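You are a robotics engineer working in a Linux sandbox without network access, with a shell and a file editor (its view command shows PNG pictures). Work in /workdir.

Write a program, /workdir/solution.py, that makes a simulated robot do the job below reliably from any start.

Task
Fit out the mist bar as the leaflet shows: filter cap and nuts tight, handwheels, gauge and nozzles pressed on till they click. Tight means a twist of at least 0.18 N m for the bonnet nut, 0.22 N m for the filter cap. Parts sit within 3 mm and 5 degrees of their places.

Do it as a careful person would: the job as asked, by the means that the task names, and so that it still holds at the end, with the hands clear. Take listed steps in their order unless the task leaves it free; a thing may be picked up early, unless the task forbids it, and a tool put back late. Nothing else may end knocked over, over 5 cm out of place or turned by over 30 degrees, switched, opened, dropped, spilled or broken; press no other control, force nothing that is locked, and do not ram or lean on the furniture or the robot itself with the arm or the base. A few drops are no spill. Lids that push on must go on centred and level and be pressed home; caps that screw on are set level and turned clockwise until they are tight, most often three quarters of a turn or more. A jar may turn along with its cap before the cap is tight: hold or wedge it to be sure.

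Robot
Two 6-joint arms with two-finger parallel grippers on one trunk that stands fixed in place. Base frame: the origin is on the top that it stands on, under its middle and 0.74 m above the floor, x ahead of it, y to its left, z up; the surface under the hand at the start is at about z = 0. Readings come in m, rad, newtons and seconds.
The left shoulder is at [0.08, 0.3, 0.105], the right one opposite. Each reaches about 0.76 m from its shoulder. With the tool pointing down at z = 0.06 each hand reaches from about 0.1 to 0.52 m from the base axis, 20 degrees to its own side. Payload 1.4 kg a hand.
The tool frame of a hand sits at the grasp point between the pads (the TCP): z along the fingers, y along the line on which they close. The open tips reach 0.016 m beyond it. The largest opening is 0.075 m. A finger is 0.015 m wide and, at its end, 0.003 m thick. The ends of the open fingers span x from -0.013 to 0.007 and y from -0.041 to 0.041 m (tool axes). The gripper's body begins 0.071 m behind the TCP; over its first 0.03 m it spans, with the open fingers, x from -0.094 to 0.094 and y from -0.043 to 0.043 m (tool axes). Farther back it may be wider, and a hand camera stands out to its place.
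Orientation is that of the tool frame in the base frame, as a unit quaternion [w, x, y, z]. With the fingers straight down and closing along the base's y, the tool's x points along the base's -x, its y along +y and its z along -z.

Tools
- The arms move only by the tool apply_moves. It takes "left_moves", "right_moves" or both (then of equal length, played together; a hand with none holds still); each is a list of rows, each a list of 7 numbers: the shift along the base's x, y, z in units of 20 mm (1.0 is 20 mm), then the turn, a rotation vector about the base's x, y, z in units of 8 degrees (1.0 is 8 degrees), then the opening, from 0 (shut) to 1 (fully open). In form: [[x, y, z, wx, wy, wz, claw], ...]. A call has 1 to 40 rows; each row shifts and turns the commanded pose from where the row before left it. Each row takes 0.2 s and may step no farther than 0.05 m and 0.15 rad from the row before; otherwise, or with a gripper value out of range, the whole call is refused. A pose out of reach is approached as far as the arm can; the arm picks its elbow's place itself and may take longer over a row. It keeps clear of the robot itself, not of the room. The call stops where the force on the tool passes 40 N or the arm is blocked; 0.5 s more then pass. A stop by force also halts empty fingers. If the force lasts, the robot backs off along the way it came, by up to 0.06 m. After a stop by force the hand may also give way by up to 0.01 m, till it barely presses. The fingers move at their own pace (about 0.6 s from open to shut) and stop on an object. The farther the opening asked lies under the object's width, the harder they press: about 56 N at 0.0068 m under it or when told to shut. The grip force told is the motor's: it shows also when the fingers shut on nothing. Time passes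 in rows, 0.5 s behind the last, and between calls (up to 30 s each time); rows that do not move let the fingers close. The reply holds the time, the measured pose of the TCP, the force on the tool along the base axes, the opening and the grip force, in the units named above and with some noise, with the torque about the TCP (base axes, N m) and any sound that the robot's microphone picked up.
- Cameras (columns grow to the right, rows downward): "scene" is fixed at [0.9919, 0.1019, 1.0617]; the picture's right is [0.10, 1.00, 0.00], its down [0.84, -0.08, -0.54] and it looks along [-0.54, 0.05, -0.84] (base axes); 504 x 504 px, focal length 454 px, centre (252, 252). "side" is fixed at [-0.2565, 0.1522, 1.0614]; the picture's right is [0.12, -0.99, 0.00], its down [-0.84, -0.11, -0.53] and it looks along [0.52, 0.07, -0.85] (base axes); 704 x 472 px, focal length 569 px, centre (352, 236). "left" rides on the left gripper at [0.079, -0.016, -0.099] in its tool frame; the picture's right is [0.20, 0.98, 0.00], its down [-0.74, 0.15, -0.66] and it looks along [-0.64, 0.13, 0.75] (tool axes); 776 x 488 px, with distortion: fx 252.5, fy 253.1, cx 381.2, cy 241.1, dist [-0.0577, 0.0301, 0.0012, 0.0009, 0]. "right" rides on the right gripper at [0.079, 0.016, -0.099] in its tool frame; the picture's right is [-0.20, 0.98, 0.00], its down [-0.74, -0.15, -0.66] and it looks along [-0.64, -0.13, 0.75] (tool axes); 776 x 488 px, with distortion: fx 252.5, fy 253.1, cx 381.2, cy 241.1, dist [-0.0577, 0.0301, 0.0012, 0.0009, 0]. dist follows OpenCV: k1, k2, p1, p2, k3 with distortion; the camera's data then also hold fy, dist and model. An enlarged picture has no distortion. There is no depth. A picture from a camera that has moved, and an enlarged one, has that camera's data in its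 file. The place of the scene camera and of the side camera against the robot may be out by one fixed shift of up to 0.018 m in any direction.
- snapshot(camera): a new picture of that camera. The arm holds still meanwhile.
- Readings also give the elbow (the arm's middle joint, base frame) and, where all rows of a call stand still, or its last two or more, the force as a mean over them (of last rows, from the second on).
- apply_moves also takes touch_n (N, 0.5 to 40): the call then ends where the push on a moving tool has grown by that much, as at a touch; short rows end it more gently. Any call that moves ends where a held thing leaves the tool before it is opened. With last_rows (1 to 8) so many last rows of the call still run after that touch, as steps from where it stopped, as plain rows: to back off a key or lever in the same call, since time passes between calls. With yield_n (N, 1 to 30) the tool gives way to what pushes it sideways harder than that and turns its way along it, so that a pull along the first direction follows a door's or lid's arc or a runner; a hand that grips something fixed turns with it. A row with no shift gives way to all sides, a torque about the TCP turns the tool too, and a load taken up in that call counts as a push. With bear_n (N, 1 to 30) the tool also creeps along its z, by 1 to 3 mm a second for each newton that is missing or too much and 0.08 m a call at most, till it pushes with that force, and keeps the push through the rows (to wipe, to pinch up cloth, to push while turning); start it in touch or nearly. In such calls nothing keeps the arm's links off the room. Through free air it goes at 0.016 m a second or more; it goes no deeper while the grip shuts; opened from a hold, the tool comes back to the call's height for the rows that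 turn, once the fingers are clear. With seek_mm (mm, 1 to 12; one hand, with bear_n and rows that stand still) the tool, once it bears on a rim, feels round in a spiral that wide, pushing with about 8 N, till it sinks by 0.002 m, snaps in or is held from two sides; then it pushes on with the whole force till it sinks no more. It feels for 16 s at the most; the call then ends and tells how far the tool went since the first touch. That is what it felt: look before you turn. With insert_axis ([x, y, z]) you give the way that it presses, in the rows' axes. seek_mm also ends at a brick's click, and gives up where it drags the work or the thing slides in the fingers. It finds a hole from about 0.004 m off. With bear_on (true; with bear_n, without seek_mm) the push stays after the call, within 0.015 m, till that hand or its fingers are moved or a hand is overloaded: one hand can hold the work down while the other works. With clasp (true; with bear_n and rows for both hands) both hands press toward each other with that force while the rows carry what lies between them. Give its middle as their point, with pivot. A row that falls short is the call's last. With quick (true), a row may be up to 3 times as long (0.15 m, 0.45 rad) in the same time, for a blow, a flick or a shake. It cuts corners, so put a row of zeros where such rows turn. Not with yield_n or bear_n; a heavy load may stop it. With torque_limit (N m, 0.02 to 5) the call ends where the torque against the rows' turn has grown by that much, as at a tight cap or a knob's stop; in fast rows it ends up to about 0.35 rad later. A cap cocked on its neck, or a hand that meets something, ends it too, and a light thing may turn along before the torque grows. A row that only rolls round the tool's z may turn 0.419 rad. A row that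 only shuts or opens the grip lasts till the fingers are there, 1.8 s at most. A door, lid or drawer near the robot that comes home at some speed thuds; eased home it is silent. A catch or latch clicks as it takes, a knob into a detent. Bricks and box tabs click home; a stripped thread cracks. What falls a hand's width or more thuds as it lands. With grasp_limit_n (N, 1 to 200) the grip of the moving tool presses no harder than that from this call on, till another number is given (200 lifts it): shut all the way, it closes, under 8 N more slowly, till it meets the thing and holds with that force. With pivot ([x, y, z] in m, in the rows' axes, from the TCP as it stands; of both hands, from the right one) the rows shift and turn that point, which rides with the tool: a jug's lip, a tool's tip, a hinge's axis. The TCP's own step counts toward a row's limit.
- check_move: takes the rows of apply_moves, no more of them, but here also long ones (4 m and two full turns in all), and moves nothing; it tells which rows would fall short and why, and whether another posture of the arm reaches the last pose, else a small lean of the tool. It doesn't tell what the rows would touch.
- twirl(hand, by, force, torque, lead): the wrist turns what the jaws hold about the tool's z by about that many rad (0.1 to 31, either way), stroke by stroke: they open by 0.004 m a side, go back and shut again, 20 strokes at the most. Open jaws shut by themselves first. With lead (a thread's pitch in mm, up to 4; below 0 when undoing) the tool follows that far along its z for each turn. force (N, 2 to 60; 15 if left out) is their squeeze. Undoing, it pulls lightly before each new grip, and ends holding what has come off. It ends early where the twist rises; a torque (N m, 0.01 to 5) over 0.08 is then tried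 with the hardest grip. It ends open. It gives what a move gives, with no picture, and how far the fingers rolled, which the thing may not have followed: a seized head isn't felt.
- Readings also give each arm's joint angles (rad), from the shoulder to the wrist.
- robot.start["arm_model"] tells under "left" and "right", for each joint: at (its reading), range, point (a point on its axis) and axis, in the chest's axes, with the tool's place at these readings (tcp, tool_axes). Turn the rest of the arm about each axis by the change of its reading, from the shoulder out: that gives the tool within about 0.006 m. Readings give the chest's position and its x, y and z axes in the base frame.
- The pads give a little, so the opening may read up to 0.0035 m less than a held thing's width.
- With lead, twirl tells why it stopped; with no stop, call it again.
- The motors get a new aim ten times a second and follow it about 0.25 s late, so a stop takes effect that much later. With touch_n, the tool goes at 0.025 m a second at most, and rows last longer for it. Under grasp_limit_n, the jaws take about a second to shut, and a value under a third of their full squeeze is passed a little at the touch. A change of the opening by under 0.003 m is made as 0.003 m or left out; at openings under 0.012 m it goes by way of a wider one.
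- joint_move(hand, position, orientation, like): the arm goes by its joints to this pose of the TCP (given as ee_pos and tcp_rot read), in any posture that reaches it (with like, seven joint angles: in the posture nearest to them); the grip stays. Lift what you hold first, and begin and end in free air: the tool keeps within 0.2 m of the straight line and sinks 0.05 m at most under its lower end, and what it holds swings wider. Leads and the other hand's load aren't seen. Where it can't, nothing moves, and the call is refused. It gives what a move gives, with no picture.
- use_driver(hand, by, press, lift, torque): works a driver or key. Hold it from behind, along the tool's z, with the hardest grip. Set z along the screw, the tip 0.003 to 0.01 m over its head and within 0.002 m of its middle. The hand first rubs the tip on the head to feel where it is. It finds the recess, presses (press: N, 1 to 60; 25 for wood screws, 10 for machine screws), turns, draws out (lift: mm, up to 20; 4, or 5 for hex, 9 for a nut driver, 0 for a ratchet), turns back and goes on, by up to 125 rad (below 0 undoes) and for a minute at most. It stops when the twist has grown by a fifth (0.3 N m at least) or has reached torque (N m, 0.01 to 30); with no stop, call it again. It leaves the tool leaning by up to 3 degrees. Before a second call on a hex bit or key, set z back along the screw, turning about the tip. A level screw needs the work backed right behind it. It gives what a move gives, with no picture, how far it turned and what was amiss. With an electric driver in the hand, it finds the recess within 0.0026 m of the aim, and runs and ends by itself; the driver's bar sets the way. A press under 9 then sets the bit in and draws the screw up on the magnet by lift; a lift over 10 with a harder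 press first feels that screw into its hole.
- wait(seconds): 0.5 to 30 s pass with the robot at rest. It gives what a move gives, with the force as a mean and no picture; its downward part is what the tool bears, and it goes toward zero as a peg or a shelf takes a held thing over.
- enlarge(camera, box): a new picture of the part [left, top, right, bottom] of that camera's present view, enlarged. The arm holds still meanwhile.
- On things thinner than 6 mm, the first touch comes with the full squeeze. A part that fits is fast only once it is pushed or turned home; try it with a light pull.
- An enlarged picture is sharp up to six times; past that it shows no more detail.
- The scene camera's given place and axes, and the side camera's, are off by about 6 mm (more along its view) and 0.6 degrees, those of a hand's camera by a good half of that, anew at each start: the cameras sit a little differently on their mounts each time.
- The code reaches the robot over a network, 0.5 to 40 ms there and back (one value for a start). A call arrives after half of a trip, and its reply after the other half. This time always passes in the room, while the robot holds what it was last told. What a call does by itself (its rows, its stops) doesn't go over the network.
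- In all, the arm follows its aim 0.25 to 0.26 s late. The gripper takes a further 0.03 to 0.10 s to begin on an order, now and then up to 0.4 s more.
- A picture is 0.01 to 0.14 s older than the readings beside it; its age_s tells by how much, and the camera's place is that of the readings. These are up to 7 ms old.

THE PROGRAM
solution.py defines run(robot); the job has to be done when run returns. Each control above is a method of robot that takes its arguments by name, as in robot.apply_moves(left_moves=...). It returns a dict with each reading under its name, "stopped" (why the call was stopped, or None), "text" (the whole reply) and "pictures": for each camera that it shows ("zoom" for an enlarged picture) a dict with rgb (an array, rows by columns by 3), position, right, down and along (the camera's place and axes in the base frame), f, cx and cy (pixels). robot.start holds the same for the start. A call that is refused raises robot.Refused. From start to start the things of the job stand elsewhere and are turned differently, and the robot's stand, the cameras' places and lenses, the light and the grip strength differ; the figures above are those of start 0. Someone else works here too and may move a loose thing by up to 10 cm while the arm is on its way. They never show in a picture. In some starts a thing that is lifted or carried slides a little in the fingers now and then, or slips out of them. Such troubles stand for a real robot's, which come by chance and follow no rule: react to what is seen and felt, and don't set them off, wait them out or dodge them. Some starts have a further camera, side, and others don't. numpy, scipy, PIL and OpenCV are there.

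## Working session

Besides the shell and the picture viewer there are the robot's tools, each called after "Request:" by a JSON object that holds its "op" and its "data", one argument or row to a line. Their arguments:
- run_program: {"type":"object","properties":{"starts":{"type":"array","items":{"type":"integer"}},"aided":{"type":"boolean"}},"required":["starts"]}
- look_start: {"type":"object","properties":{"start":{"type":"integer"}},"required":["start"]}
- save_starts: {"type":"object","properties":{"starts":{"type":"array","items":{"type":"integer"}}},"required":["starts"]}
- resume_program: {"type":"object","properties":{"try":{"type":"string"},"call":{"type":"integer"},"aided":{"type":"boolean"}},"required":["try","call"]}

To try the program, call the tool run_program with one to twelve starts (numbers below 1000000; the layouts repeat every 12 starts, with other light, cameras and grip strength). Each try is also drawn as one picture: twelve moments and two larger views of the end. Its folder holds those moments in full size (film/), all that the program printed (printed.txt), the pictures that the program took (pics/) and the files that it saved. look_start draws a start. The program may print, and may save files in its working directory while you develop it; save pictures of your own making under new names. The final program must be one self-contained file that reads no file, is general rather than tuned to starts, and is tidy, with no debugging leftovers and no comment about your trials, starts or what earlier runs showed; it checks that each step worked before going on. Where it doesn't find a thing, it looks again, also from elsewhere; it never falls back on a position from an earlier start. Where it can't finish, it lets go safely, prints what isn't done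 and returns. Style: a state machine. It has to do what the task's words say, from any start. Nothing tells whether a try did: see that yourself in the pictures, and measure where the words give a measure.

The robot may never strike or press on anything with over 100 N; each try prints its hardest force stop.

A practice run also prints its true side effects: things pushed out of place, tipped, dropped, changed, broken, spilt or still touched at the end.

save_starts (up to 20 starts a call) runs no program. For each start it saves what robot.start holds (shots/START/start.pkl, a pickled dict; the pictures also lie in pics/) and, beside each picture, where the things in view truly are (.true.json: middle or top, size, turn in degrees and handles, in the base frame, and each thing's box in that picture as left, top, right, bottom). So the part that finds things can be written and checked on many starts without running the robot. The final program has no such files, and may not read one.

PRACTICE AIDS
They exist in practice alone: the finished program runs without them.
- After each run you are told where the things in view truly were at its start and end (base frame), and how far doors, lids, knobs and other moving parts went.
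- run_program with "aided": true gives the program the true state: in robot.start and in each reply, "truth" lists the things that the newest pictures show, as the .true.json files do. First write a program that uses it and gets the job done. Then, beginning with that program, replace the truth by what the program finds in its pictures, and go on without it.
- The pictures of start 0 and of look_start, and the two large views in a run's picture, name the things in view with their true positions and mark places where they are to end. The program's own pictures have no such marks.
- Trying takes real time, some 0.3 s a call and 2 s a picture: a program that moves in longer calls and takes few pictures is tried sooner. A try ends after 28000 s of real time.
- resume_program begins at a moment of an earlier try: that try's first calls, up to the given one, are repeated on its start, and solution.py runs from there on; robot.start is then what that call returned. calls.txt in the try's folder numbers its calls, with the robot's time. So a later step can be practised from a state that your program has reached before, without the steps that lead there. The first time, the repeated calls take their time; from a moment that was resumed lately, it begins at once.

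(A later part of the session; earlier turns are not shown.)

```bash
cd /workdir && cat src/d_view.py src/e_kin.py src/f_room.py
```

```text
# ---------------------------------------------------------------- pictures

class View:
    """An undistorted picture and the pose of the camera that took it."""

    def __init__(self, picture, pose):
        self.picture = picture
        self.height, self.width = picture["rgb"].shape[:2]
        self.f, self.centre = picture["f"], np.array([picture["cx"], picture["cy"]]) - 0.5
        self.pose = pose

    def rgb(self):
        return self.picture["rgb"].astype(np.float32)

    def project(self, points):
        local = carry(inverse(self.pose), np.atleast_2d(points))
        return local[:, :2] / np.maximum(local[:, 2:], 1e-3) * self.f + self.centre, local[:, 2]

    def rays(self, pixels):
        local = np.c_[(np.atleast_2d(pixels) - self.centre) / self.f, np.ones(len(np.atleast_2d(pixels)))]
        return local / np.linalg.norm(local, axis=1)[:, None] @ self.pose[:3, :3].T

    def on_level(self, pixels, height):
        rays = self.rays(pixels)
        return self.pose[:3, 3] + rays * ((height - self.pose[2, 3]) / np.minimum(rays[:, 2], -1e-3))[:, None]

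    def shows(self, pixels, rim=3):
        return ((pixels > rim) & (pixels < np.array([self.width, self.height]) - 1 - rim)).all(-1)

    def read(self, pixels, image=None):
        grid = pixels.reshape(len(pixels), -1, 2).astype(np.float32)
        found = cv2.remap(self.rgb if image is None else image, grid, None, cv2.INTER_LINEAR, borderMode=cv2.BORDER_REPLICATE)
        return found.reshape(*pixels.shape[:-1], -1)

    def cast(self, pixels, bodies):
        """Distance, paint and number of the body that each pixel should show (-1 for the table)."""
        rays, eye = self.rays(pixels), self.pose[:3, 3]
        run = np.where(rays[:, 2] < -0.02, -eye[2] / np.minimum(rays[:, 2], -0.02), 9.0)
        paint, owner = np.where(run < 9, PAINT["table"], PAINT["unknown"]), np.full(len(rays), -1)
        for number, body in enumerate(bodies):
            for solid in body.solids:
                pose = body.pose @ solid.pose
                toward = carry(pose, solid.middle) - eye
                near = np.flatnonzero(rays @ toward >= math.sqrt(max(toward @ toward - solid.reach ** 2, 0)) - (norm(toward) < solid.reach))
                if len(near):
                    far, painted = solid.hit((eye - pose[:3, 3]) @ pose[:3, :3], rays[near] @ pose[:3, :3])
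                    first = far < run[near] + 0.2 * MM * (owner[near] < 0)
                    near = near[first]
                    run[near], paint[near], owner[near] = far[first], painted[first], number
        return run, paint, owner


def hues_of(rgb):
    """The hue of each pixel, once the table's colour has been brought to its usual one."""
    r, g, b = np.moveaxis(rgb, -1, 0)
    table = (g > 1.05 * r) & (g > 1.05 * b) & (b > 0.6 * g) & (g > 70)
    tone = np.median(rgb[table][::7], 0) if table.mean() > 0.04 else np.array([143, 168, 134])
    h, s, v = np.moveaxis(cv2.cvtColor((rgb * ([152, 180, 143] / tone)).astype(np.float32), cv2.COLOR_RGB2HSV), -1, 0)
    rules = [("green", (h > 105) & (h < 175) & (s > 0.36) & (v > 40)), ("table", (h > 72) & (h < 160) & (s > 0.1) & (v > 60)),
             ("blue", (h > 200) & (h < 245) & (s > 0.42) & (v > 70)), ("red", ((h > 340) | (h < 11)) & (s > 0.35) & (v > 60)),
             ("orange", (h < 32) & (s > 0.55) & (v > 60)), ("yellow", (h < 72) & (s > 0.55) & (v > 50)),
             ("wood", (h < 50) & (s > 0.25) & (v > 70)), ("yellow", (h < 72) & (s > 0.3) & (v > 70)), ("dark", v < 115), ("grey", v < 185)]
    return np.select([rule for _, rule in rules], [HUES.index(hue) for hue, _ in rules], HUES.index("white"))


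class Backdrop:
    """The hues of a view beside what the bodies known so far should show there."""

    GRAIN = 3

    def __init__(self, view, bodies):
        self.view, self.hues = view, hues_of(view.rgb)
        columns, rows = (np.arange(-(-size // self.GRAIN)) * self.GRAIN + 1.0 for size in (view.width, view.height))
        self.pixels = np.stack(np.meshgrid(columns, rows), -1)
        self.far, self.paint, _ = (a.reshape(self.pixels.shape[:2]) for a in view.cast(self.pixels.reshape(-1, 2), bodies))

    def add(self, body, kind):
        (middle,), (depth,) = self.view.project(carry(body.pose, kind.middle))
        size = 2.5 * kind.reach * self.view.f / max(depth - kind.reach, 1e-3)
        near = np.nonzero((np.abs(self.pixels - middle) < size).all(-1))
        if len(near[0]):
            far, paint, owner = self.view.cast(self.pixels[near], [body])
            first = (owner == 0) & (far < self.far[near] + 5 * MM)
            near = tuple(index[first] for index in near)
            self.far[near], self.paint[near] = far[first], paint[first]

    def rate(self, skin, poses):
        """For each pose of a skin: how much better it would explain the picture (as an area), how well its hues agree
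        (up to 1), and which share of it is in sight."""
        eye = self.view.pose[:3, 3]
        local = np.einsum("nji,nj->ni", poses[:, :3, :3], eye - poses[:, :3, 3])
        far = np.linalg.norm(local[:, None] - skin.points, axis=-1)
        area = np.maximum(local @ skin.faces.T - (skin.points * skin.faces).sum(1), 0) / far
        points = skin.points @ np.swapaxes(poses[:, :3, :3], 1, 2) + poses[:, None, :3, 3]
        pixels, depth = self.view.project(points.reshape(-1, 3))
        shown = (self.view.shows(pixels, 0) & (depth > 0.02)).reshape(area.shape)
        u, v = np.moveaxis(np.where(shown[..., None], pixels.reshape(*area.shape, 2) + 0.5, 0).astype(int), -1, 0)
        cell, hues = (v // self.GRAIN, u // self.GRAIN), self.hues[v, u]
        seen = area * (shown & (far < self.far[cell] + 8 * MM))
        agree = (seen * LIKENESS[skin.paint, hues]).sum(1)
        gain = (agree - (seen * LIKENESS[self.paint[cell], hues]).sum(1)) / 2
        return gain, agree / (seen.sum(1) + 1e-12), seen.sum(1) / (area.sum(1) + 1e-12)

    def area(self, skin, pose):
        toward = unit((self.view.pose[:3, 3] - carry(pose, skin.points[0])) @ pose[:3, :3])
        return np.maximum(skin.faces @ toward, 0).sum()

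    def slide(self, skin, pose, reach, turn=0.0, about=(0, 0, 0)):
        """Slides and turns a pose on its level to where it explains the picture best."""
        moves = np.array(list(itertools.product((0, -1, 1, -2, 2), (0, -1, 1, -2, 2), (0, -1, 1) if turn else (0,)))) / [2, 2, 1]
        for share in (1, 0.5, 0.25, 0.12):
            rots, pivot = turns(2, moves[:, 2] * turn * share), carry(pose, about)
            poses = frames(rots, pivot - rots @ pivot + moves * [1, 1, 0] * reach * share) @ pose
            pose = poses[np.argmax(self.rate(skin, poses)[0])]
        return pose

    def spots(self, hue, least):
        """The pixel, the half width and the place of each unexplained spot of a hue that is at least that wide."""
        strange = (LIKENESS[self.paint, hue] < 0).astype(np.uint8)
        strange = cv2.erode(strange, np.ones((2, 2), np.uint8)).repeat(self.GRAIN, 0).repeat(self.GRAIN, 1)
        mask = ((self.hues == hue) & strange[:self.view.height, :self.view.width]).astype(np.uint8)
        inside = cv2.distanceTransform(cv2.morphologyEx(mask, cv2.MORPH_CLOSE, np.ones((3, 3), np.uint8)), cv2.DIST_L2, 3)
        count, labels, boxes, _ = cv2.connectedComponentsWithStats((inside > 1).astype(np.uint8))
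        for label in range(1, count):
            left, top, width, height = boxes[label, :4]
            box = np.s_[top:top + height, left:left + width]
            v, u = np.add(np.unravel_index(np.argmax(inside[box] * (labels[box] == label)), (height, width)), (top, left))
            far = self.far[v // self.GRAIN, u // self.GRAIN]
            place = self.view.pose[:3, 3] + self.view.rays([u, v])[0] * far
            size = inside[v, u] * self.view.project(place)[1][0] / self.view.f
            if size > least and far < 0.75:
                yield np.array([u, v], float), size, place


class Outline:
    """The edges that a body should show in a view: where they are and how the colour changes across them."""

    def __init__(self, view, body, others, spacing=5.0):
        points, tangents = contours_of(body, view.pose[:3, 3])
        pixels, depth = view.project(points)
        along = view.project(points + tangents * 0.1)[0] - pixels
        length = np.maximum(np.linalg.norm(along, axis=1), 1e-9)
        stride = np.clip(np.round(spacing / (10 * length)), 1, 6).astype(int)
        index = np.flatnonzero(view.shows(pixels) & (depth > 0.02) & (np.arange(len(points)) % stride == 0))
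        across = along[index, ::-1] * [1, -1] / length[index, None]
        run, paint, owner = view.cast(np.r_[pixels[index] - 0.7 * across, pixels[index] + 0.7 * across], [body] + others)
        run, paint, owner = run.reshape(2, -1), paint.reshape(2, -1), owner.reshape(2, -1)
        far = np.linalg.norm(points[index] - view.pose[:3, 3], axis=1)
        slack = 1.5 * MM + 3 * far / view.f
        seen = (owner == 0).any(0) & (run > far - slack - 4 * MM * (owner == 0)).all(0)
        change = PALETTE[paint[1]] - PALETTE[paint[0]]
        keep = seen & (np.linalg.norm(change, axis=1) > 35) & (paint != PAINT["unknown"]).all(0)
        self.index, self.across, self.change, self.paint = index[keep], across[keep], change[keep], paint[:, keep]
        self.points, self.pixels = points[self.index], pixels[self.index]
        self.weight = np.minimum(10 * length[self.index] * stride[self.index] / spacing, 1.0)

    def response(self, before, after):
        """How well a step between two colours agrees with the change expected at each point (0 to 1)."""
        shape = (len(self.change),) + (1,) * (before.ndim - 2) + (3,)
        expected = self.change.reshape(shape)
        size = np.linalg.norm(expected, axis=-1)
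        step = after - before
        agree = np.maximum((step * expected).sum(-1) / size, 0)
        return agree ** 3 / np.maximum((step * step).sum(-1), 1) / size

    def best_shift(self, view, reach):
        """The shift in the picture, within a reach in pixels, at which the outline as a whole fits best."""
        step = max(1.0, reach / 12)
        image = cv2.GaussianBlur(view.rgb, (0, 0), 0.7 * step)
        span = np.arange(-12, 13) * step
        shifts = np.stack(np.meshgrid(span, span), -1).reshape(-1, 2)
        shifts = shifts[np.linalg.norm(shifts, axis=1) <= reach]
        at, across = self.pixels[:, None] + shifts, self.across[:, None] * (1 + step)
        fit = np.minimum(self.response(view.read(at - across, image), view.read(at + across, image)), 0.6)
        return shifts[np.argmax(self.weight @ fit * (1 - 0.15 * (shifts ** 2).sum(1) / reach ** 2))]

    def search(self, view, reach):
        """How far across the outline the picture's edge lies at each point, and how clear it is."""
        span = np.arange(-math.ceil(reach) - 2, math.ceil(reach) + 3)
        at = self.pixels[:, None] + self.across[:, None] * span[:, None]
        side = self.across[:, None, ::-1] * [1, -1]
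        line = (view.read(at) + view.read(at + side) + view.read(at - side)) / 3
        fit = self.response(line[:, :-2], line[:, 2:])
        inner = fit[:, 1:-1]
        peaks = np.where((inner >= fit[:, :-2]) & (inner > fit[:, 2:]), np.minimum(inner, 0.5), 0)
        best = np.argmax(peaks * np.exp(-0.5 * (span[2:-2] / reach) ** 2), axis=1)
        rows = np.arange(len(best))
        a, b, c = fit[rows, best], fit[rows, best + 1], fit[rows, best + 2]
        offset = span[2:-2][best] + np.clip(0.5 * (a - c) / np.minimum(a - 2 * b + c, -1e-6), -0.5, 0.5)
        return offset, np.clip((peaks[rows, best] - 0.06) / 0.14, 0, 1)


def contours_of(body, eye):
    points, tangents = [], []
    for solid in body.solids:
        pose = body.pose @ solid.pose
        p, t = solid.contours((eye - pose[:3, 3]) @ pose[:3, :3])
        points.append(carry(pose, p))
        tangents.append(t @ pose[:3, :3].T)
    return np.concatenate(points), np.concatenate(tangents)


class Fit:
    """Moves a body till its outline lies on the picture's edges. `doubt` is the covariance of its
    pose beforehand (shift, then turn about its origin). Gives the pose, the share of the outline
    that was found (`match`) and what the picture alone tells about the pose (`knowledge`, an
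    information matrix, and `evidence`, its product with the step from the pose beforehand)."""

    def __init__(self, view, body, others, doubt, reach, guess=None):
        self.pose, self.match, self.points, self.knowledge = body.pose, 0.0, 0, np.zeros((6, 6))
        self.evidence = np.zeros(6)
        moving, firmness = Body(body.solids, body.pose if guess is None else guess), np.linalg.inv(doubt)
        outline = Outline(view, moving, others)
        if len(outline.index) < 8:
            return
        scale = view.f / np.median(view.project(outline.points)[1])
        pixels = max(reach * scale, 2.0)
        if pixels > 5:
            offset = outline.across @ outline.best_shift(view, pixels)
            self.solve(view, moving, body.pose, firmness, outline, offset, outline.weight, 2.0)
            pixels = max(pixels / 2.5, 4.0)
        for size in (pixels, pixels * 0.7, max(pixels * 0.4, 2.5), 2.5, 2.0):
            outline = Outline(view, moving, others)
            if len(outline.index) < 8:
                return
            offset, clear = outline.search(view, size)
            left = self.solve(view, moving, body.pose, firmness, outline, offset, clear * outline.weight, max(size / 3, 0.7))
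        good = clear * (np.abs(left) < max(1.2, 0.5 * MM * scale))
        self.pose, self.points = moving.pose, float(outline.weight @ good)
        self.match = self.points / outline.weight.sum()
        self.outline, self.left, self.clear = outline, left, clear

    def solve(self, view, moving, start, firmness, outline, offset, weight, spread):
        pixels, depth = view.project(outline.points)
        pull = np.c_[outline.across, -((pixels - view.centre) * outline.across).sum(1) / view.f]
        pull = pull * (view.f / depth)[:, None] @ view.pose[:3, :3].T
        slope = np.c_[pull, np.cross(outline.points - moving.pose[:3, 3], pull)]
        done, step = step_between(start, moving.pose), np.zeros(6)
        trust = weight / max(1.0, math.sqrt(weight.sum() / 20)) / max(spread, 0.15 * MM * view.f / np.median(depth)) ** 2
        for _ in range(5):
            robust = trust / (1 + ((offset - slope @ step) / spread) ** 2) ** 1.5
            self.knowledge = slope.T @ (slope * robust[:, None])
            step = np.linalg.solve(self.knowledge + firmness, slope.T @ (robust * offset) - firmness @ done)
        self.evidence = (self.knowledge + firmness) @ (done + step)
        moving.pose = stepped(moving.pose, step)
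        return offset - slope @ step


def doubt_of(shift, turn):
    return np.diag(np.r_[np.broadcast_to(shift, 3), np.broadcast_to(turn, 3)] ** 2)


# ---------------------------------------------------------------- the arm's build

SIDES = {"left": 1.0, "right": -1.0}
LINKS = np.array([[0.06, 0.3, 0.105], [0.02, 0, 0], [0, 0, 0.264], [-0.06, 0, 0.245], [0, 0, 0.0741], [0, 0, 0]])
AXES = (2, 1, 1, 1, 0, 2)
TCP = np.array([0.044, 0, 0.1661])
LOWEST = np.array([-2.55, -1.5, 0.42, -1.49, -1.49, -2.0])
HIGHEST = np.array([2.55, 2.0, 3.0, 1.49, 1.49, 2.0])


def turns(axis, angles):
    """Rotations about one of the three axes, for an array of angles."""
    angles = np.asarray(angles, float)
    rot = np.zeros(angles.shape + (3, 3))
    i, j = (axis + 1) % 3, (axis + 2) % 3
    rot[..., axis, axis] = 1
    rot[..., i, i] = rot[..., j, j] = np.cos(angles)
    rot[..., j, i] = np.sin(angles)
    rot[..., i, j] = -rot[..., j, i]
    return rot


def frames(rots, ats):
    poses = np.zeros(np.broadcast_shapes(np.shape(rots)[:-2], np.shape(ats)[:-1]) + (4, 4))
    poses[..., :3, :3], poses[..., :3, 3], poses[..., 3, 3] = rots, ats, 1
    return poses


def shoulder(side):
    return LINKS[0] * [1, SIDES[side], 1]


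def link_poses(side, joints):
    """The poses of the six links and of the tool, for one set of joint angles or many."""
    poses = [frames(turns(2, joints[..., 0]), shoulder(side))]
    for i in range(1, 6):
        poses.append(poses[-1] @ frames(turns(AXES[i], joints[..., i]), LINKS[i]))
    return poses + [poses[-1] @ frame(None, TCP)]


def tool_pose(side, joints):
    return link_poses(side, joints)[-1]


def jacobian(side, joints):
    poses = link_poses(side, joints)
    axes = np.array([pose[:3, axis] for pose, axis in zip(poses, AXES)])
    return np.c_[np.cross(axes, [poses[-1][:3, 3] - pose[:3, 3] for pose in poses[:6]]), axes].T


def solve_joints(side, poses):
    """The joint angles for tool poses, and how far inside the joints' ranges they are (below 0: out of reach)."""
    rot = poses[..., :3, :3]
    wrist = poses[..., :3, 3] - rot @ TCP - shoulder(side)
    swing = np.arctan2(wrist[..., 1], wrist[..., 0])
    rest = turns(2, -swing) @ rot
    pitch = np.arctan2(rest[..., 0, 2], rest[..., 2, 2]) % (2 * math.pi)
    out = np.hypot(wrist[..., 0], wrist[..., 1]) - LINKS[1, 0] - LINKS[4, 2] * np.sin(pitch)
    up = wrist[..., 2] - LINKS[4, 2] * np.cos(pitch)
    upper, fore = LINKS[2, 2], norm(LINKS[3])
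    cosine = (out * out + up * up - upper ** 2 - fore ** 2) / (2 * upper * fore)
    bend = np.arccos(np.clip(cosine, -1, 1))
    lift = np.arctan2(out, up) - np.arctan2(fore * np.sin(bend), upper + fore * np.cos(bend))
    elbow = bend + math.atan2(-LINKS[3, 0], LINKS[3, 2])
    joints = np.stack([swing, lift, elbow, pitch - lift - elbow, np.arcsin(np.clip(-rest[..., 1, 2], -1, 1)),
                       np.arctan2(rest[..., 1, 0], rest[..., 1, 1])], -1)
    return joints, np.minimum(joints - LOWEST, HIGHEST - joints).min(-1) - np.maximum(np.abs(cosine) - 1, 0)


# ---------------------------------------------------------------- clearance

def balls_along(start, end, radius, last=None):
    """Balls (middle and radius, from mm) that fill a rod or a cone."""
    last = radius if last is None else last
    count = 1 + math.ceil(norm(np.subtract(end, start)) / max(0.55 * (radius + last), 3.5))
    return np.linspace([*start, radius], [*end, last], count) * MM


FINGER_BALLS = np.concatenate([
    balls_along((6.5, 1.5, 14.5), (6.5, 2.5, -5), 1.6, 2.6), balls_along((0, 1.5, 14.5), (-3, 2.5, -5), 1.6, 2.6),
    balls_along((-6.5, 1.5, 14.5), (-23, 2.5, -5), 1.6, 2.6), balls_along((5, 4, -10), (4, 6, -25), 4, 6),
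    balls_along((-25, 4, -10), (-36, 6, -25), 4, 6), balls_along((-10, 4, -10), (-16, 6, -25), 4, 6),
    balls_along((2, 9, -35), (0, 15, -54), 9, 14), balls_along((-44, 8, -36), (-88, 8, -60), 8, 7),
    balls_along((-25, 15, -52), (-60, 15, -56), 14, 12), balls_along((6, 27, -60), (-88, 22, -61), 6)])
PALM_BALLS = np.concatenate([
    *(balls_along((x, -34, -80), (x, 34, -80), 14) for x in (-6, -32, -58, -81)),
    balls_along((-44, 0, -105), (-44, 0, -150), 31), balls_along((-80, 0, -100), (-80, 0, -106), 17)])
CAMERA_BALLS = np.concatenate([balls_along((-5, 4, -119), (72, 15, -112), 7), [[0.086, 0.017, -0.108, 0.016]]])
ARM_BALLS = ((1, balls_along((0, 0, 60), (0, 0, 264), 42)), (2, balls_along((-55, 0, 30), (-60, 0, 245), 36)),
             (3, balls_along((0, 0, 0), (0, 0, 74), 40)))


def hand_balls(side, gap):
    finger = FINGER_BALLS + [0, gap / 2, 0, 0]
    return np.r_[finger, finger * [1, -1, 1, 1], PALM_BALLS, CAMERA_BALLS * [1, -SIDES[side], 1, 1]]


def part_balls(kind):
    """Balls that roughly fill a part."""
    balls = []
    for radius, low, high in kind.solids[0].drums:
        size = np.clip((high - low) / 2, 3 * MM, radius)
        turn = np.arange(10) * math.pi / 5 if radius - size > 1.5 * MM else np.zeros(1)
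        for z in np.linspace(min(low + size, (low + high) / 2), max(high - size, (low + high) / 2), math.ceil((high - low) / size / 1.5)):
            out = (radius - size) * (len(turn) > 1)
            balls += [(out * math.cos(a), out * math.sin(a), z, radius - out) for a in turn]
    return np.array(balls)


def placed(poses, balls):
    """Balls carried to each of the poses."""
    middles = balls[:, :3] @ np.swapaxes(poses[..., :3, :3], -1, -2) + poses[..., None, :3, 3]
    return np.concatenate([middles, np.broadcast_to(balls[:, 3:], middles.shape[:-1] + (1,))], -1)


def arm_balls(side, joints, tool_balls):
    poses = link_poses(side, joints)
    return np.concatenate([placed(poses[-1], tool_balls)] + [placed(poses[i], balls) for i, balls in ARM_BALLS], -2)


class Obstacle:
    """A box (three half sizes) or a drum about its z (radius and half height), with a margin for doubt."""

    def __init__(self, pose, half, margin=0.0):
        self.pose, self.half, self.margin = pose, np.array(half, float), margin
        self.extent = np.abs(pose[:3, :3]) @ self.half[[0, -2, -1]] + margin

    def distance(self, points):
        local = (points - self.pose[:3, 3]) @ self.pose[:3, :3]
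        if len(self.half) == 2:
            local = np.c_[np.hypot(local[:, 0], local[:, 1]), local[:, 2]]
        over = np.abs(local) - self.half
        return np.linalg.norm(np.maximum(over, 0), axis=1) + np.minimum(over.max(1), 0) - self.margin


def obstacles_of(body, margin=0.0):
    found = []
    for solid in body.solids:
        pose = body.pose @ solid.pose
        if isinstance(solid, Hull):
            found.append(Obstacle(pose @ frame(None, solid.middle), np.ptp(solid.corners, axis=0) / 2, margin))
        else:
            found += [Obstacle(pose @ frame(None, (0, 0, (low + high) / 2)), (radius, (high - low) / 2), margin)
                      for radius, low, high in solid.drums]
    return found


def clearance(balls, obstacles, most=0.03):
    """The least distance between each set of balls and the obstacles, up to `most`."""
    flat = balls.reshape(-1, 4)
    least = np.full(len(flat), most)
    low, high = (flat[:, :3] - flat[:, 3:] - most).T.copy(), (flat[:, :3] + flat[:, 3:] + most).T.copy()
    lowest, highest = low.min(1), high.max(1)
    for obstacle in obstacles:
        a, b = obstacle.pose[:3, 3] - obstacle.extent, obstacle.pose[:3, 3] + obstacle.extent
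        if (b < lowest).any() or (a > highest).any():
            continue
        near = np.flatnonzero((low[0] < b[0]) & (high[0] > a[0]) & (low[1] < b[1]) & (high[1] > a[1]) & (low[2] < b[2]))
        if len(near):
            least[near] = np.minimum(least[near], obstacle.distance(flat[near, :3]) - flat[near, 3])
    return least.reshape(balls.shape[:-1]).min(-1)


def height_over_table(balls):
    return (balls[..., 2] - balls[..., 3]).min(-1)
```

```bash
cd /workdir && cat src/g_arm.py src/h_find.py
```

```text
# ---------------------------------------------------------------- arms

OPEN = 0.075
FAST, SLOW = 0.04, 0.01
STIFFNESS = np.array([80.0, 80, 80, 10, 10, 10])
FRICTION = np.array([7, 16, 14, 12, 11, 9]) * MM
PLAY = np.array([3.5, 1, 0.4, 1, 1, 1.6]) * MM


class Calibration:
    """A Kalman filter for the place of the bar, each arm's joint offsets and each hand camera's mount."""

    def __init__(self):
        self.state = np.zeros(27)
        self.loosen()

    def loosen(self):
        arm = [0.01, 0.012, 0.02, 0.03, 0.03, 0.06] + [0.004] * 3 + [0.006] * 3
        self.doubt = np.diag(np.r_[0.02, 0.02, 0.06, arm, arm] ** 2)

    @staticmethod
    def span(side):
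        return np.arange(12) + (3 if side == "left" else 15)

    def bar(self, state=None):
        x, y, yaw = (self.state if state is None else state)[:3]
        return frame(rot_z(yaw), (x, y, 0))

    def learn(self, view, solids, seen, others, noise, guess=None):
        """Fits solids to a view; `seen` gives their pose as a function of the state. Returns the fit if it is sound."""
        pose = seen(self.state)
        slopes = np.array([step_between(pose, seen(self.state + step)) for step in np.eye(27) * 1e-6]).T / 1e-6
        doubt = slopes @ self.doubt @ slopes.T + noise
        reach = np.clip(2.5 * math.sqrt(np.linalg.eigvalsh(doubt[:3, :3])[-1]), 2 * MM, 10 * MM)
        fit = Fit(view, Body(solids, pose), others, doubt, reach, guess(pose, reach) if guess else None)
        if fit.match < 0.45 or fit.points < 30:
            return None
        softening = np.linalg.inv(np.eye(6) + fit.knowledge @ noise)
        self.doubt = np.linalg.inv(np.linalg.inv(self.doubt) + slopes.T @ softening @ fit.knowledge @ slopes)
        self.doubt = (self.doubt + self.doubt.T) / 2
        self.state = self.state + self.doubt @ slopes.T @ softening @ fit.evidence
        return fit


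class Arm:
    """One arm. Poses and joint angles are the true ones as far as the calibration knows them; the aim that is
    sent to the motors leads them by each joint's sag, friction and play."""

    def __init__(self, robot, side, calibration):
        self.robot, self.side, self.calibration = robot, side, calibration
        self.lens = robot.start["pictures"][side]
        self.read, self.play = None, np.zeros(6)
        self.sag, self.friction = np.zeros(6), FRICTION.copy()
        self.take(robot.start)
        self.aim, self.opening, self.adrift, self.heard = self.read.copy(), OPEN, False, ""
        self.mount = inverse(tool_pose(side, self.read)) @ picture_pose(self.lens)
        self.held = None

    def take(self, reply):
        """Keeps the readings of a reply."""
        side, sign = self.side, -SIDES[self.side]
        q = reply[side + "_joint angles"]
        rough = np.array([sign * q[0], q[1], q[3], q[4], sign * (q[5] - math.pi / 2), sign * q[6]])
        read = solve_joints(side, frame(tool_pose(side, rough)[:3, :3], reply[side + "_ee_pos"]))[0]
        read = read if np.abs(read - rough).max() < 0.01 else rough
        if self.read is not None:
            self.play = np.clip(self.play - (read - self.read), -PLAY, PLAY)
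        self.read, self.gap = read, reply[side + "_finger_gap"]
        self.wrench = np.r_[reply[side + "_contact_force"], reply[side + "_torque"]]
        self.reply = reply

    def bias(self):
        return self.calibration.state[self.calibration.span(self.side)[:6]]

    @property
    def joints(self):
        return self.read + self.play + self.bias()

    @property
    def pose(self):
        return tool_pose(self.side, self.joints)

    def camera_in_tool(self, state=None):
        state = self.calibration.state if state is None else state
        return stepped(self.mount, state[self.calibration.span(self.side)[6:]])

    def camera(self, reading, state=None):
        state = self.calibration.state if state is None else state
        return tool_pose(self.side, reading + state[self.calibration.span(self.side)[:6]]) @ self.camera_in_tool(state)

    def rows_to(self, aims):
        rows, last = [], self.aim
        for aim in aims:
            span = step_between(*tool_pose(self.side, np.array([last, aim])))
            count = 1 + int(max(norm(span[:3]) / 0.042, norm(span[3:]) / 0.13, np.abs(aim - last).max() / 0.2))
            poses = tool_pose(self.side, np.linspace(last, aim, count + 1))
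            rows += [np.r_[step_between(a, b) / np.repeat([0.02, 8 * DEG], 3), self.opening / OPEN].tolist()
                     for a, b in zip(poses, poses[1:])]
            last = aim
        return rows

    def anchor(self):
        """After a call that was cut short the motors' aim is unknown: sets it to where the arm is."""
        if self.adrift:
            self.aim, self.adrift = self.read.copy(), False
            pose = tool_pose(self.side, self.aim)
            turn = np.roll(Rotation.from_matrix(pose[:3, :3]).as_quat(), 1)
            try:
                self.take(self.robot.joint_move(hand=self.side, position=pose[:3, 3].tolist(), orientation=turn.tolist(),
                                                like=self.reply[self.side + "_joint angles"]))
            except self.robot.Refused:
                self.adrift = True

    def send(self, aims, opening=None, **options):
        """Plays aims (joint angles as read) as rows. Tells whether all of them were played."""
        self.anchor()
        self.opening = self.opening if opening is None else float(np.clip(opening, 0, OPEN))
        rows, self.aim = self.rows_to(aims), aims[-1]
        for first in range(0, len(rows), 40):
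            reply = self.robot.apply_moves(**{self.side + "_moves": rows[first:first + 40]}, **options)
            self.take(reply)
            self.heard += " ".join(line for line in reply["text"].splitlines() if "sound" in line or "heard" in line)
            if reply["stopped"] or "out of reach" in reply["text"]:
                self.aim, self.adrift = self.read.copy(), True
                return False
        return True

    def reaches(self, path):
        """Asks the robot whether it would follow a path of joint angles without meeting itself."""
        self.anchor()
        rows = self.rows_to(np.asarray(path) - self.bias())
        return "every row is in reach" in self.robot.check_move(**{self.side + "_moves": rows[:40]})["text"]

    def follow(self, *legs, rest=2, free=True, **options):
        """Goes along legs, each a path of joint angles and its pace in metres a row. In free air it learns
        the joints' friction from where they end."""
        self.anchor()
        goals = [self.joints]
        for path, pace in legs:
            goals += list(eased(self.side, np.r_[goals[-1:], np.atleast_2d(path)], pace))
        aims, last, turned, way, slack = [], goals[0], goals[0], np.zeros(6), -self.play
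        for goal in goals[1:]:
            moved = np.abs(goal - last) > 1.5 * MM
            turned = np.where(moved & (np.sign(goal - last) != way), last, turned)
            way, last = np.where(moved, np.sign(goal - last), way), np.where(moved, goal, last)
            slack = np.where(way == 0, slack, way * PLAY)
            aims.append(goal - self.bias() + self.sag + slack + way * self.friction)
        played = self.send(aims + aims[-1:] * rest + [aims[-1] - way * self.friction], **options)
        if played and free:
            short = np.clip(goals[-1] - self.joints, -8 * MM, 8 * MM) * (np.abs(goals[-1] - turned) > 8 * MM) * np.abs(way)
            self.sag = np.clip(self.sag + 0.4 * short, -FRICTION, FRICTION)
            self.friction = np.clip(self.friction + 0.2 * way * short, 0.4 * FRICTION, 2 * FRICTION)
        return played

    def line_to(self, pose, start=None):
        """The joint angles along a straight line to a pose of the tool."""
        start = self.pose if start is None else start
        span = step_between(start, pose)
        count = 1 + int(max(norm(span[:3]) / 0.004, norm(span[3:]) / 0.04))
        return solve_joints(self.side, np.array([stepped(start, span * (i + 1) / count) for i in range(count)]))[0]

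    def go(self, pose, pace=0.015, **options):
        return self.follow((self.line_to(pose), pace), **options)

    def nudge(self, point, goal, within):
        """Brings a point of the tool over a goal with the two wrist joints, which move more finely than the others."""
        for _ in range(4):
            at = carry(self.pose, point)
            miss = (goal - at)[:2]
            if norm(miss) < within:
                return True
            slopes = jacobian(self.side, self.joints)[:, 3:5]
            slopes = (slopes[:3] + np.cross(slopes[3:].T, at - self.pose[:3, 3]).T)[:2]
            turn = np.linalg.solve(slopes.T @ slopes + 0.02 ** 2 * np.eye(2), slopes.T @ miss)
            if not self.follow((self.joints + np.r_[0, 0, 0, np.clip(turn, -0.03, 0.03), 0], FAST)):
                break
        return False

    def grip(self, opening, **options):
        """Works the fingers while the arm stands still."""
        self.anchor()
        self.send([self.aim] * 3, opening, **options)

    def look(self, points=None, margin=0.01):
        """A picture from the hand, enlarged on some points if any are given."""
        height, width = self.lens["rgb"].shape[:2]
        reading = self.read + self.play
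        pose = self.camera(reading)
        low, high = np.zeros(2), np.array([width, height], float)
        if points is not None:
            local = carry(inverse(pose), np.atleast_2d(points))
            depth = np.maximum(local[:, 2:], 0.03)
            slope = np.clip(local[:, :2] / depth, -1.5, 1.5)
            square = (slope ** 2).sum(1, keepdims=True)
            k1, k2 = self.lens["dist"][:2]
            pixels = slope * (1 + k1 * square + k2 * square ** 2) * self.lens["f"] + [self.lens["cx"], self.lens["cy"]]
            rim = margin / depth * self.lens["f"]
            first, last = (pixels - rim).min(0), (pixels + rim).max(0)
            half = high / 2 * np.clip(((last - first) / high).max(), 1 / 6, 1)
            middle = np.clip((first + last) / 2, half, high - half)
            low, high = np.maximum(middle - half, 0), np.minimum(middle + half, high)
        reply = self.robot.enlarge(camera=self.side, box=[*map(float, low), *map(float, high)])
        view = View(reply["pictures"]["zoom"], pose)
        view.arm, view.reading, view.gap = self, reading, self.gap
        return view


def eased(side, path, pace):
    """The rows that lead along a path of joint angles, beginning and ending gently."""
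    travel = np.linalg.norm(np.diff(tool_pose(side, path)[:, :3, 3], axis=0), axis=1)
    along = np.r_[0, np.cumsum(np.maximum(travel, 0.3 * np.linalg.norm(np.diff(path, axis=0), axis=1)) + 1e-9)]
    count = math.ceil(along[-1] / pace) + 2 * (along[-1] > pace)
    steps = np.minimum(np.minimum(np.arange(count) + 1, count - np.arange(count)), 3)
    return np.array([np.interp(np.cumsum(steps) / steps.sum() * along[-1], along, angles) for angles in path.T]).T


def picture_pose(picture):
    axes = np.c_[picture["right"], picture["down"], picture["along"]]
    return frame(Rotation.from_matrix(axes).as_matrix(), picture["position"])


# ---------------------------------------------------------------- what is where

POSTURE_NOISE = doubt_of(0.7 * MM, 0.17 * DEG)
CELLS = np.array(list(itertools.product(np.arange(-0.6, 0.72, 0.025), np.arange(-0.37, 0.31, 0.025), [0.01])))


class Thing:
    """A loose thing, where it was last seen, and how far off that may be."""

    def __init__(self, kind, pose):
        self.kind, self.solids, self.pose = kind, kind.solids, pose
        self.blur, self.sightings, self.failures = 0.01, 0, []

    @property
    def middle(self):
        return carry(self.pose, self.kind.middle)

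    @property
    def lying(self):
        return abs(self.pose[2, 2]) < 0.7


class Scene:
    """The arms, the bar with what has been fitted to it, and the loose things."""

    def __init__(self, robot):
        self.calibration = Calibration()
        self.arms = [Arm(robot, side, self.calibration) for side in SIDES]
        self.loose, self.fitted = [], []
        self.unseen = np.ones(len(CELLS))
        self.floor = 0.1

    @property
    def bar(self):
        return self.calibration.bar()

    def all_of(self, kind):
        return [thing for thing in self.loose if thing.kind is kind]

    def other(self, arm):
        return self.arms[arm is self.arms[0]]

    def look(self, arm, points=None, margin=0.01):
        view = arm.look(points, margin)
        view.other_joints = self.other(arm).joints
        return view

    def robot_in(self, view):
        """The robot's own bodies as they stood when a picture was taken."""
        arm, other = view.arm, self.other(view.arm)
        tool = view.pose @ inverse(arm.camera_in_tool())
        bodies = [Body(fingers(view.gap) + PALM, tool), Body(STAND, np.eye(4))]
        for side, joints in ((arm.side, view.reading + arm.bias()), (other.side, view.other_joints)):
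            links = link_poses(side, joints)
            bodies += [Body(ARM_FOOT, frame(None, shoulder(side) * [1, 1, 0]))] + [Body(solids, links[i]) for i, solids in LIMBS]
        bodies.append(Body(fingers(OPEN) + PALM + WRIST, links[-1]))
        return bodies + ([Body(arm.held.solids, tool @ arm.held.in_tool)] if arm.held else [])

    def fixed(self, bar):
        return [Body(BAR + HOSE + WALL, bar)] + [Body(thing.solids, bar @ thing.pose) for thing in self.fitted]

    def see_fingers(self, view):
        """Learns the camera's mount from the fingers in a picture."""
        arm = view.arm
        return self.calibration.learn(view, fingers(view.gap), lambda state: view.pose @ inverse(arm.camera_in_tool(state)),
                                      [Body(PALM, view.pose @ inverse(arm.camera_in_tool()))], doubt_of(0.3 * MM, 0.25 * DEG))

    def spot_bar(self, views):
        """Finds the bar by its row of coloured sockets."""
        best, found = 0.0, None
        for view in views:
            backdrop = Backdrop(view, self.robot_in(view))
            blue, orange = ([view.on_level(pixel, 0.045)[0] for pixel, _, _ in backdrop.spots(HUES.index(hue), 2.5 * MM)]
                            for hue in ("blue", "orange"))
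            for a, b, end in itertools.product(blue, orange, (0, 3)):
                if abs(norm(a - b) - 0.07) < 0.018:
                    along = (b - a) * (1 if end == 0 else -1)
                    pose = frame(rot_z(math.atan2(along[1], along[0])), a * [1, 1, 0]) @ inverse(at_mm(*NOZZLES_AT[end][0]))
                    pose = backdrop.slide(BAR_SKIN, pose, 0.015, 5 * DEG, (0.07, 0.03, 0))
                    (gain,), (agree,), (seen,) = backdrop.rate(BAR_SKIN, pose[None])
                    if agree > 0.3 and seen > 0.5 and gain * agree > best:
                        best, found = gain * agree, pose
        if found is not None:
            self.calibration.state[:3] = *found[:2, 3], math.atan2(found[1, 0], found[0, 0])
        return found is not None

    def see_bar(self, view):
        """Learns from the bar in a picture, and shifts the view so that it agrees with the bar's pose."""
        def seen(state):
            return view.pose @ inverse(view.arm.camera(view.reading, state)) @ self.calibration.bar(state)

        def guess(pose, reach):
            return pose if reach < 6 * MM else Backdrop(view, others).slide(BAR_SKIN, pose, 3 * reach, 4 * DEG, (0.05, 0.03, 0))

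        view.pose = view.arm.camera(view.reading)
        others = self.robot_in(view) + self.fixed(self.bar)[1:] + [Body(HOSE, self.bar)] + self.loose
        fit = self.calibration.learn(view, BAR, seen, others, POSTURE_NOISE, guess)
        view.pose = view.arm.camera(view.reading) if fit is None else self.bar @ inverse(fit.pose) @ view.pose
        view.slip = view.arm.camera(view.reading) @ inverse(view.pose)
        return fit

    def resting_doubt(self, thing):
        """How a thing at rest may differ from its pose: freely along its level, but little in height and tilt
        unless it may be leaning on something."""
        if not isinstance(thing.kind, PartKind):
            return doubt_of([0.01, 0.01, 1 * MM], [0.3 * DEG, 0.3 * DEG, 6 * DEG])
        if not thing.lying:
            return doubt_of([5 * MM, 5 * MM, 1 * MM], 0.3 * DEG)
        props = obstacles_of(Body(BAR + HOSE, self.bar)) + [o for t in self.loose if t.kind in FIXTURES for o in obstacles_of(t)]
        leaning = clearance(placed(thing.pose, part_balls(thing.kind)), props) < 3 * MM
        return doubt_of([5 * MM, 5 * MM, (6 if leaning else 1) * MM], [(8 if leaning else 0.5) * DEG] * 2 + [10 * DEG])

    def measure(self, view, thing, others):
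        """Fits a resting thing to a view."""
        far = norm(thing.middle - view.pose[:3, 3])
        fit = Fit(view, thing, others, self.resting_doubt(thing), 2 * MM + 3 * far / view.f)
        sound = fit.match > 0.4 and fit.points > 6
        if sound:
            thing.pose, thing.blur = fit.pose, blur_at(view, thing)
        return sound

    def notice(self, view, groups=(FIXTURES, PARTS)):
        """Follows up the known loose things in a picture, and looks for new ones."""
        fixed = self.robot_in(view) + self.fixed(self.bar)
        backdrop = Backdrop(view, fixed)
        for kinds in groups:
            known = [thing for thing in self.loose if thing.kind in kinds]
            for thing in sorted(known, key=lambda thing: norm(thing.middle - view.pose[:3, 3])):
                if self.follow_up(backdrop, thing, fixed):
                    backdrop.add(thing, thing.kind)
                else:
                    self.loose.remove(thing)
            for hue in dict.fromkeys(kind.hue for kind in kinds):
                self.discover(backdrop, [kind for kind in kinds if kind.hue == hue], fixed)
        if PARTS in groups:
            self.cover(backdrop)

    def cover(self, backdrop):
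        """Notes which places of the table a picture has shown."""
        view, cells = backdrop.view, carry(self.bar, CELLS)
        sight = sight_of(view, cells)
        pixels = np.where(sight[:, None] > 0, view.project(cells)[0], 0).astype(int) // backdrop.GRAIN
        bare = backdrop.paint[pixels[:, 1], pixels[:, 0]] == PAINT["table"]
        self.unseen *= 1 - sight * np.where(bare, 0.95, 0.4)

    def beside(self, thing):
        return [other for other in self.loose if other is not thing and norm(other.middle - thing.middle) < other.kind.reach + thing.kind.reach + 0.08]

    def follow_up(self, backdrop, thing, fixed):
        """Tells whether a thing may still be where it was, and takes its pose from this picture if that is the better one."""
        view, kind = backdrop.view, thing.kind
        blur = blur_at(view, thing)
        _, (agree,), (seen,) = backdrop.rate(kind.skin, thing.pose[None])
        if seen < 0.45 or blur > 0.008:
            return True
        pose = thing.pose
        if agree < 0.8:
            pose = backdrop.slide(kind.skin, pose, 1.5 * (thing.blur + blur), 5 * DEG * (thing.lying or kind in FIXTURES), kind.middle)
            agree = backdrop.rate(kind.skin, pose[None])[1][0]
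        if agree < (0.6 if kind in FIXTURES else 0.25):
            return seen < 0.7 or blur > max(2.5 * thing.blur, 0.004)
        thing.sightings += 1
        if blur < 1.1 * thing.blur and seen > 0.6:
            before, thing.pose = thing.pose, pose
            if not self.measure(view, thing, fixed + self.beside(thing)):
                thing.pose = before
        return True

    def discover(self, backdrop, kinds, fixed):
        """Tries the kinds of one hue on each spot of that hue that nothing known explains."""
        view, tried = backdrop.view, []
        for _ in range(12):
            spots = [spot for spot in backdrop.spots(kinds[0].hue, 0.3 * min(kind.spot for kind in kinds))
                     if all(norm(spot[0] - pixel) > 4 for pixel in tried) and on_top(self.bar, spot[2])]
            if not spots:
                return
            pixel, size, place = max(spots, key=lambda spot: spot[1])
            tried.append(pixel)
            guesses = [self.guess(backdrop, kind, rest, pixel, place) for kind in kinds if 0.3 < size / kind.spot < 7
                       for rest in kind.rests]
            for _, thing in sorted(filter(None, guesses), key=lambda guess: -guess[0])[:2]:
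                if self.measure(view, thing, fixed + self.beside(thing)) and self.admit(thing):
                    backdrop.add(thing, thing.kind)
                    break

    def admit(self, thing):
        """Takes in a new thing unless it would be inside another; of two that clash, the one seen better stays."""
        def depth_in(body):
            points = carry(thing.pose, thing.kind.skin.points[::3])
            return -min(obstacle.distance(points).min() for obstacle in obstacles_of(body))

        if max(map(depth_in, self.fixed(self.bar))) > 4 * MM + thing.blur:
            return False
        leaflets = [Body(EASEL, leaflet.pose) for leaflet in self.all_of(LEAFLET)]
        if thing.kind in PARTS and any(under(easel, thing.middle) for easel in leaflets):
            return False
        clashes = [other for other in self.beside(thing) if (other.kind in PARTS) == (thing.kind in PARTS) and (
            depth_in(other) > 3 * MM or norm(other.middle - thing.middle) < 0.7 * min(other.kind.reach, thing.kind.reach))]
        if any(other.blur * (1.2 if other.kind is thing.kind else 0.6) < thing.blur for other in clashes):
            return any(other.kind is thing.kind for other in clashes)
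        self.loose = [other for other in self.loose if other not in clashes] + [thing]
        if thing.kind is LEAFLET:
            self.loose = [other for other in self.loose if other is thing or not under(Body(EASEL, thing.pose), other.middle)]
        return True

    def guess(self, backdrop, kind, rest, pixel, behind):
        """The pose in which a kind, resting in one way, best explains a spot, if that is a likely one."""
        view, skin = backdrop.view, kind.skin
        round_ = isinstance(kind, PartKind) and abs(rest[2, 2]) > 0.7
        level = 0.028 if kind is RING and behind[2] > 0.015 else behind[2] if 0.005 < behind[2] < 0.025 and kind not in FIXTURES else 0
        poses = frames(turns(2, np.arange(0, 360, 360 if round_ else 15) * DEG), [0, 0, level]) @ rest
        keys = np.flatnonzero(LIKENESS[skin.paint, kind.hue] > 0)
        keys = keys[np.linspace(0, len(keys) - 1, 60 if round_ else 16).astype(int)]
        points = skin.points[keys] @ np.swapaxes(poses[:, :3, :3], 1, 2) + poses[:, None, :3, 3]
        shifts = view.on_level(np.tile(pixel, (points[..., 0].size, 1)), points[..., 2].ravel()) - points.reshape(-1, 3)
        poses = frames(np.eye(3), shifts) @ poses.repeat(len(keys), 0)
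        pose = poses[np.argmax(backdrop.rate(skin, poses)[0])]
        pose = backdrop.slide(skin, pose, 0.3 * kind.reach, 0 if round_ else 8 * DEG, kind.middle)
        (gain,), (agree,), (seen,) = backdrop.rate(skin, pose[None])
        thing = Thing(kind, pose)
        if agree < 0.5 or seen < 0.55 or gain < 0.25 * backdrop.area(skin, pose) or blur_at(view, thing) > 0.008:
            return None
        return gain * agree * (1 if rest is kind.rests[0] else 0.85), thing


def on_top(bar, place):
    x, y, _ = carry(inverse(bar), place)
    return -0.7 < x < 0.8 and -0.42 < y < 0.33 and place[2] < 0.03


def under(body, place):
    return obstacles_of(body)[0].distance(place[None])[0] < 0


def blur_at(view, thing):
    """How far off a thing's place may be when it is taken from this view."""
    toward = view.pose[:3, 3] - thing.middle
    return 0.4 * MM + norm(toward) * (0.002 + 0.7 / view.f) / max(unit(toward)[2], 0.2) ** 0.7


def sight_of(view, cells):
    """How well (0 to 1) a view shows each of some places on the table."""
    pixels, depth = view.project(cells)
    toward = view.pose[:3, 3] - cells
    across, down = np.abs(pixels[:, 0] / view.width - 0.5), pixels[:, 1] / view.height
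    shown = view.shows(pixels, 20) & (depth > 0.03) & ((down < 0.4) | (across > 0.3))
    return shown * np.minimum(toward[:, 2] / (toward ** 2).sum(1) / 2.2, 1) ** 2
```

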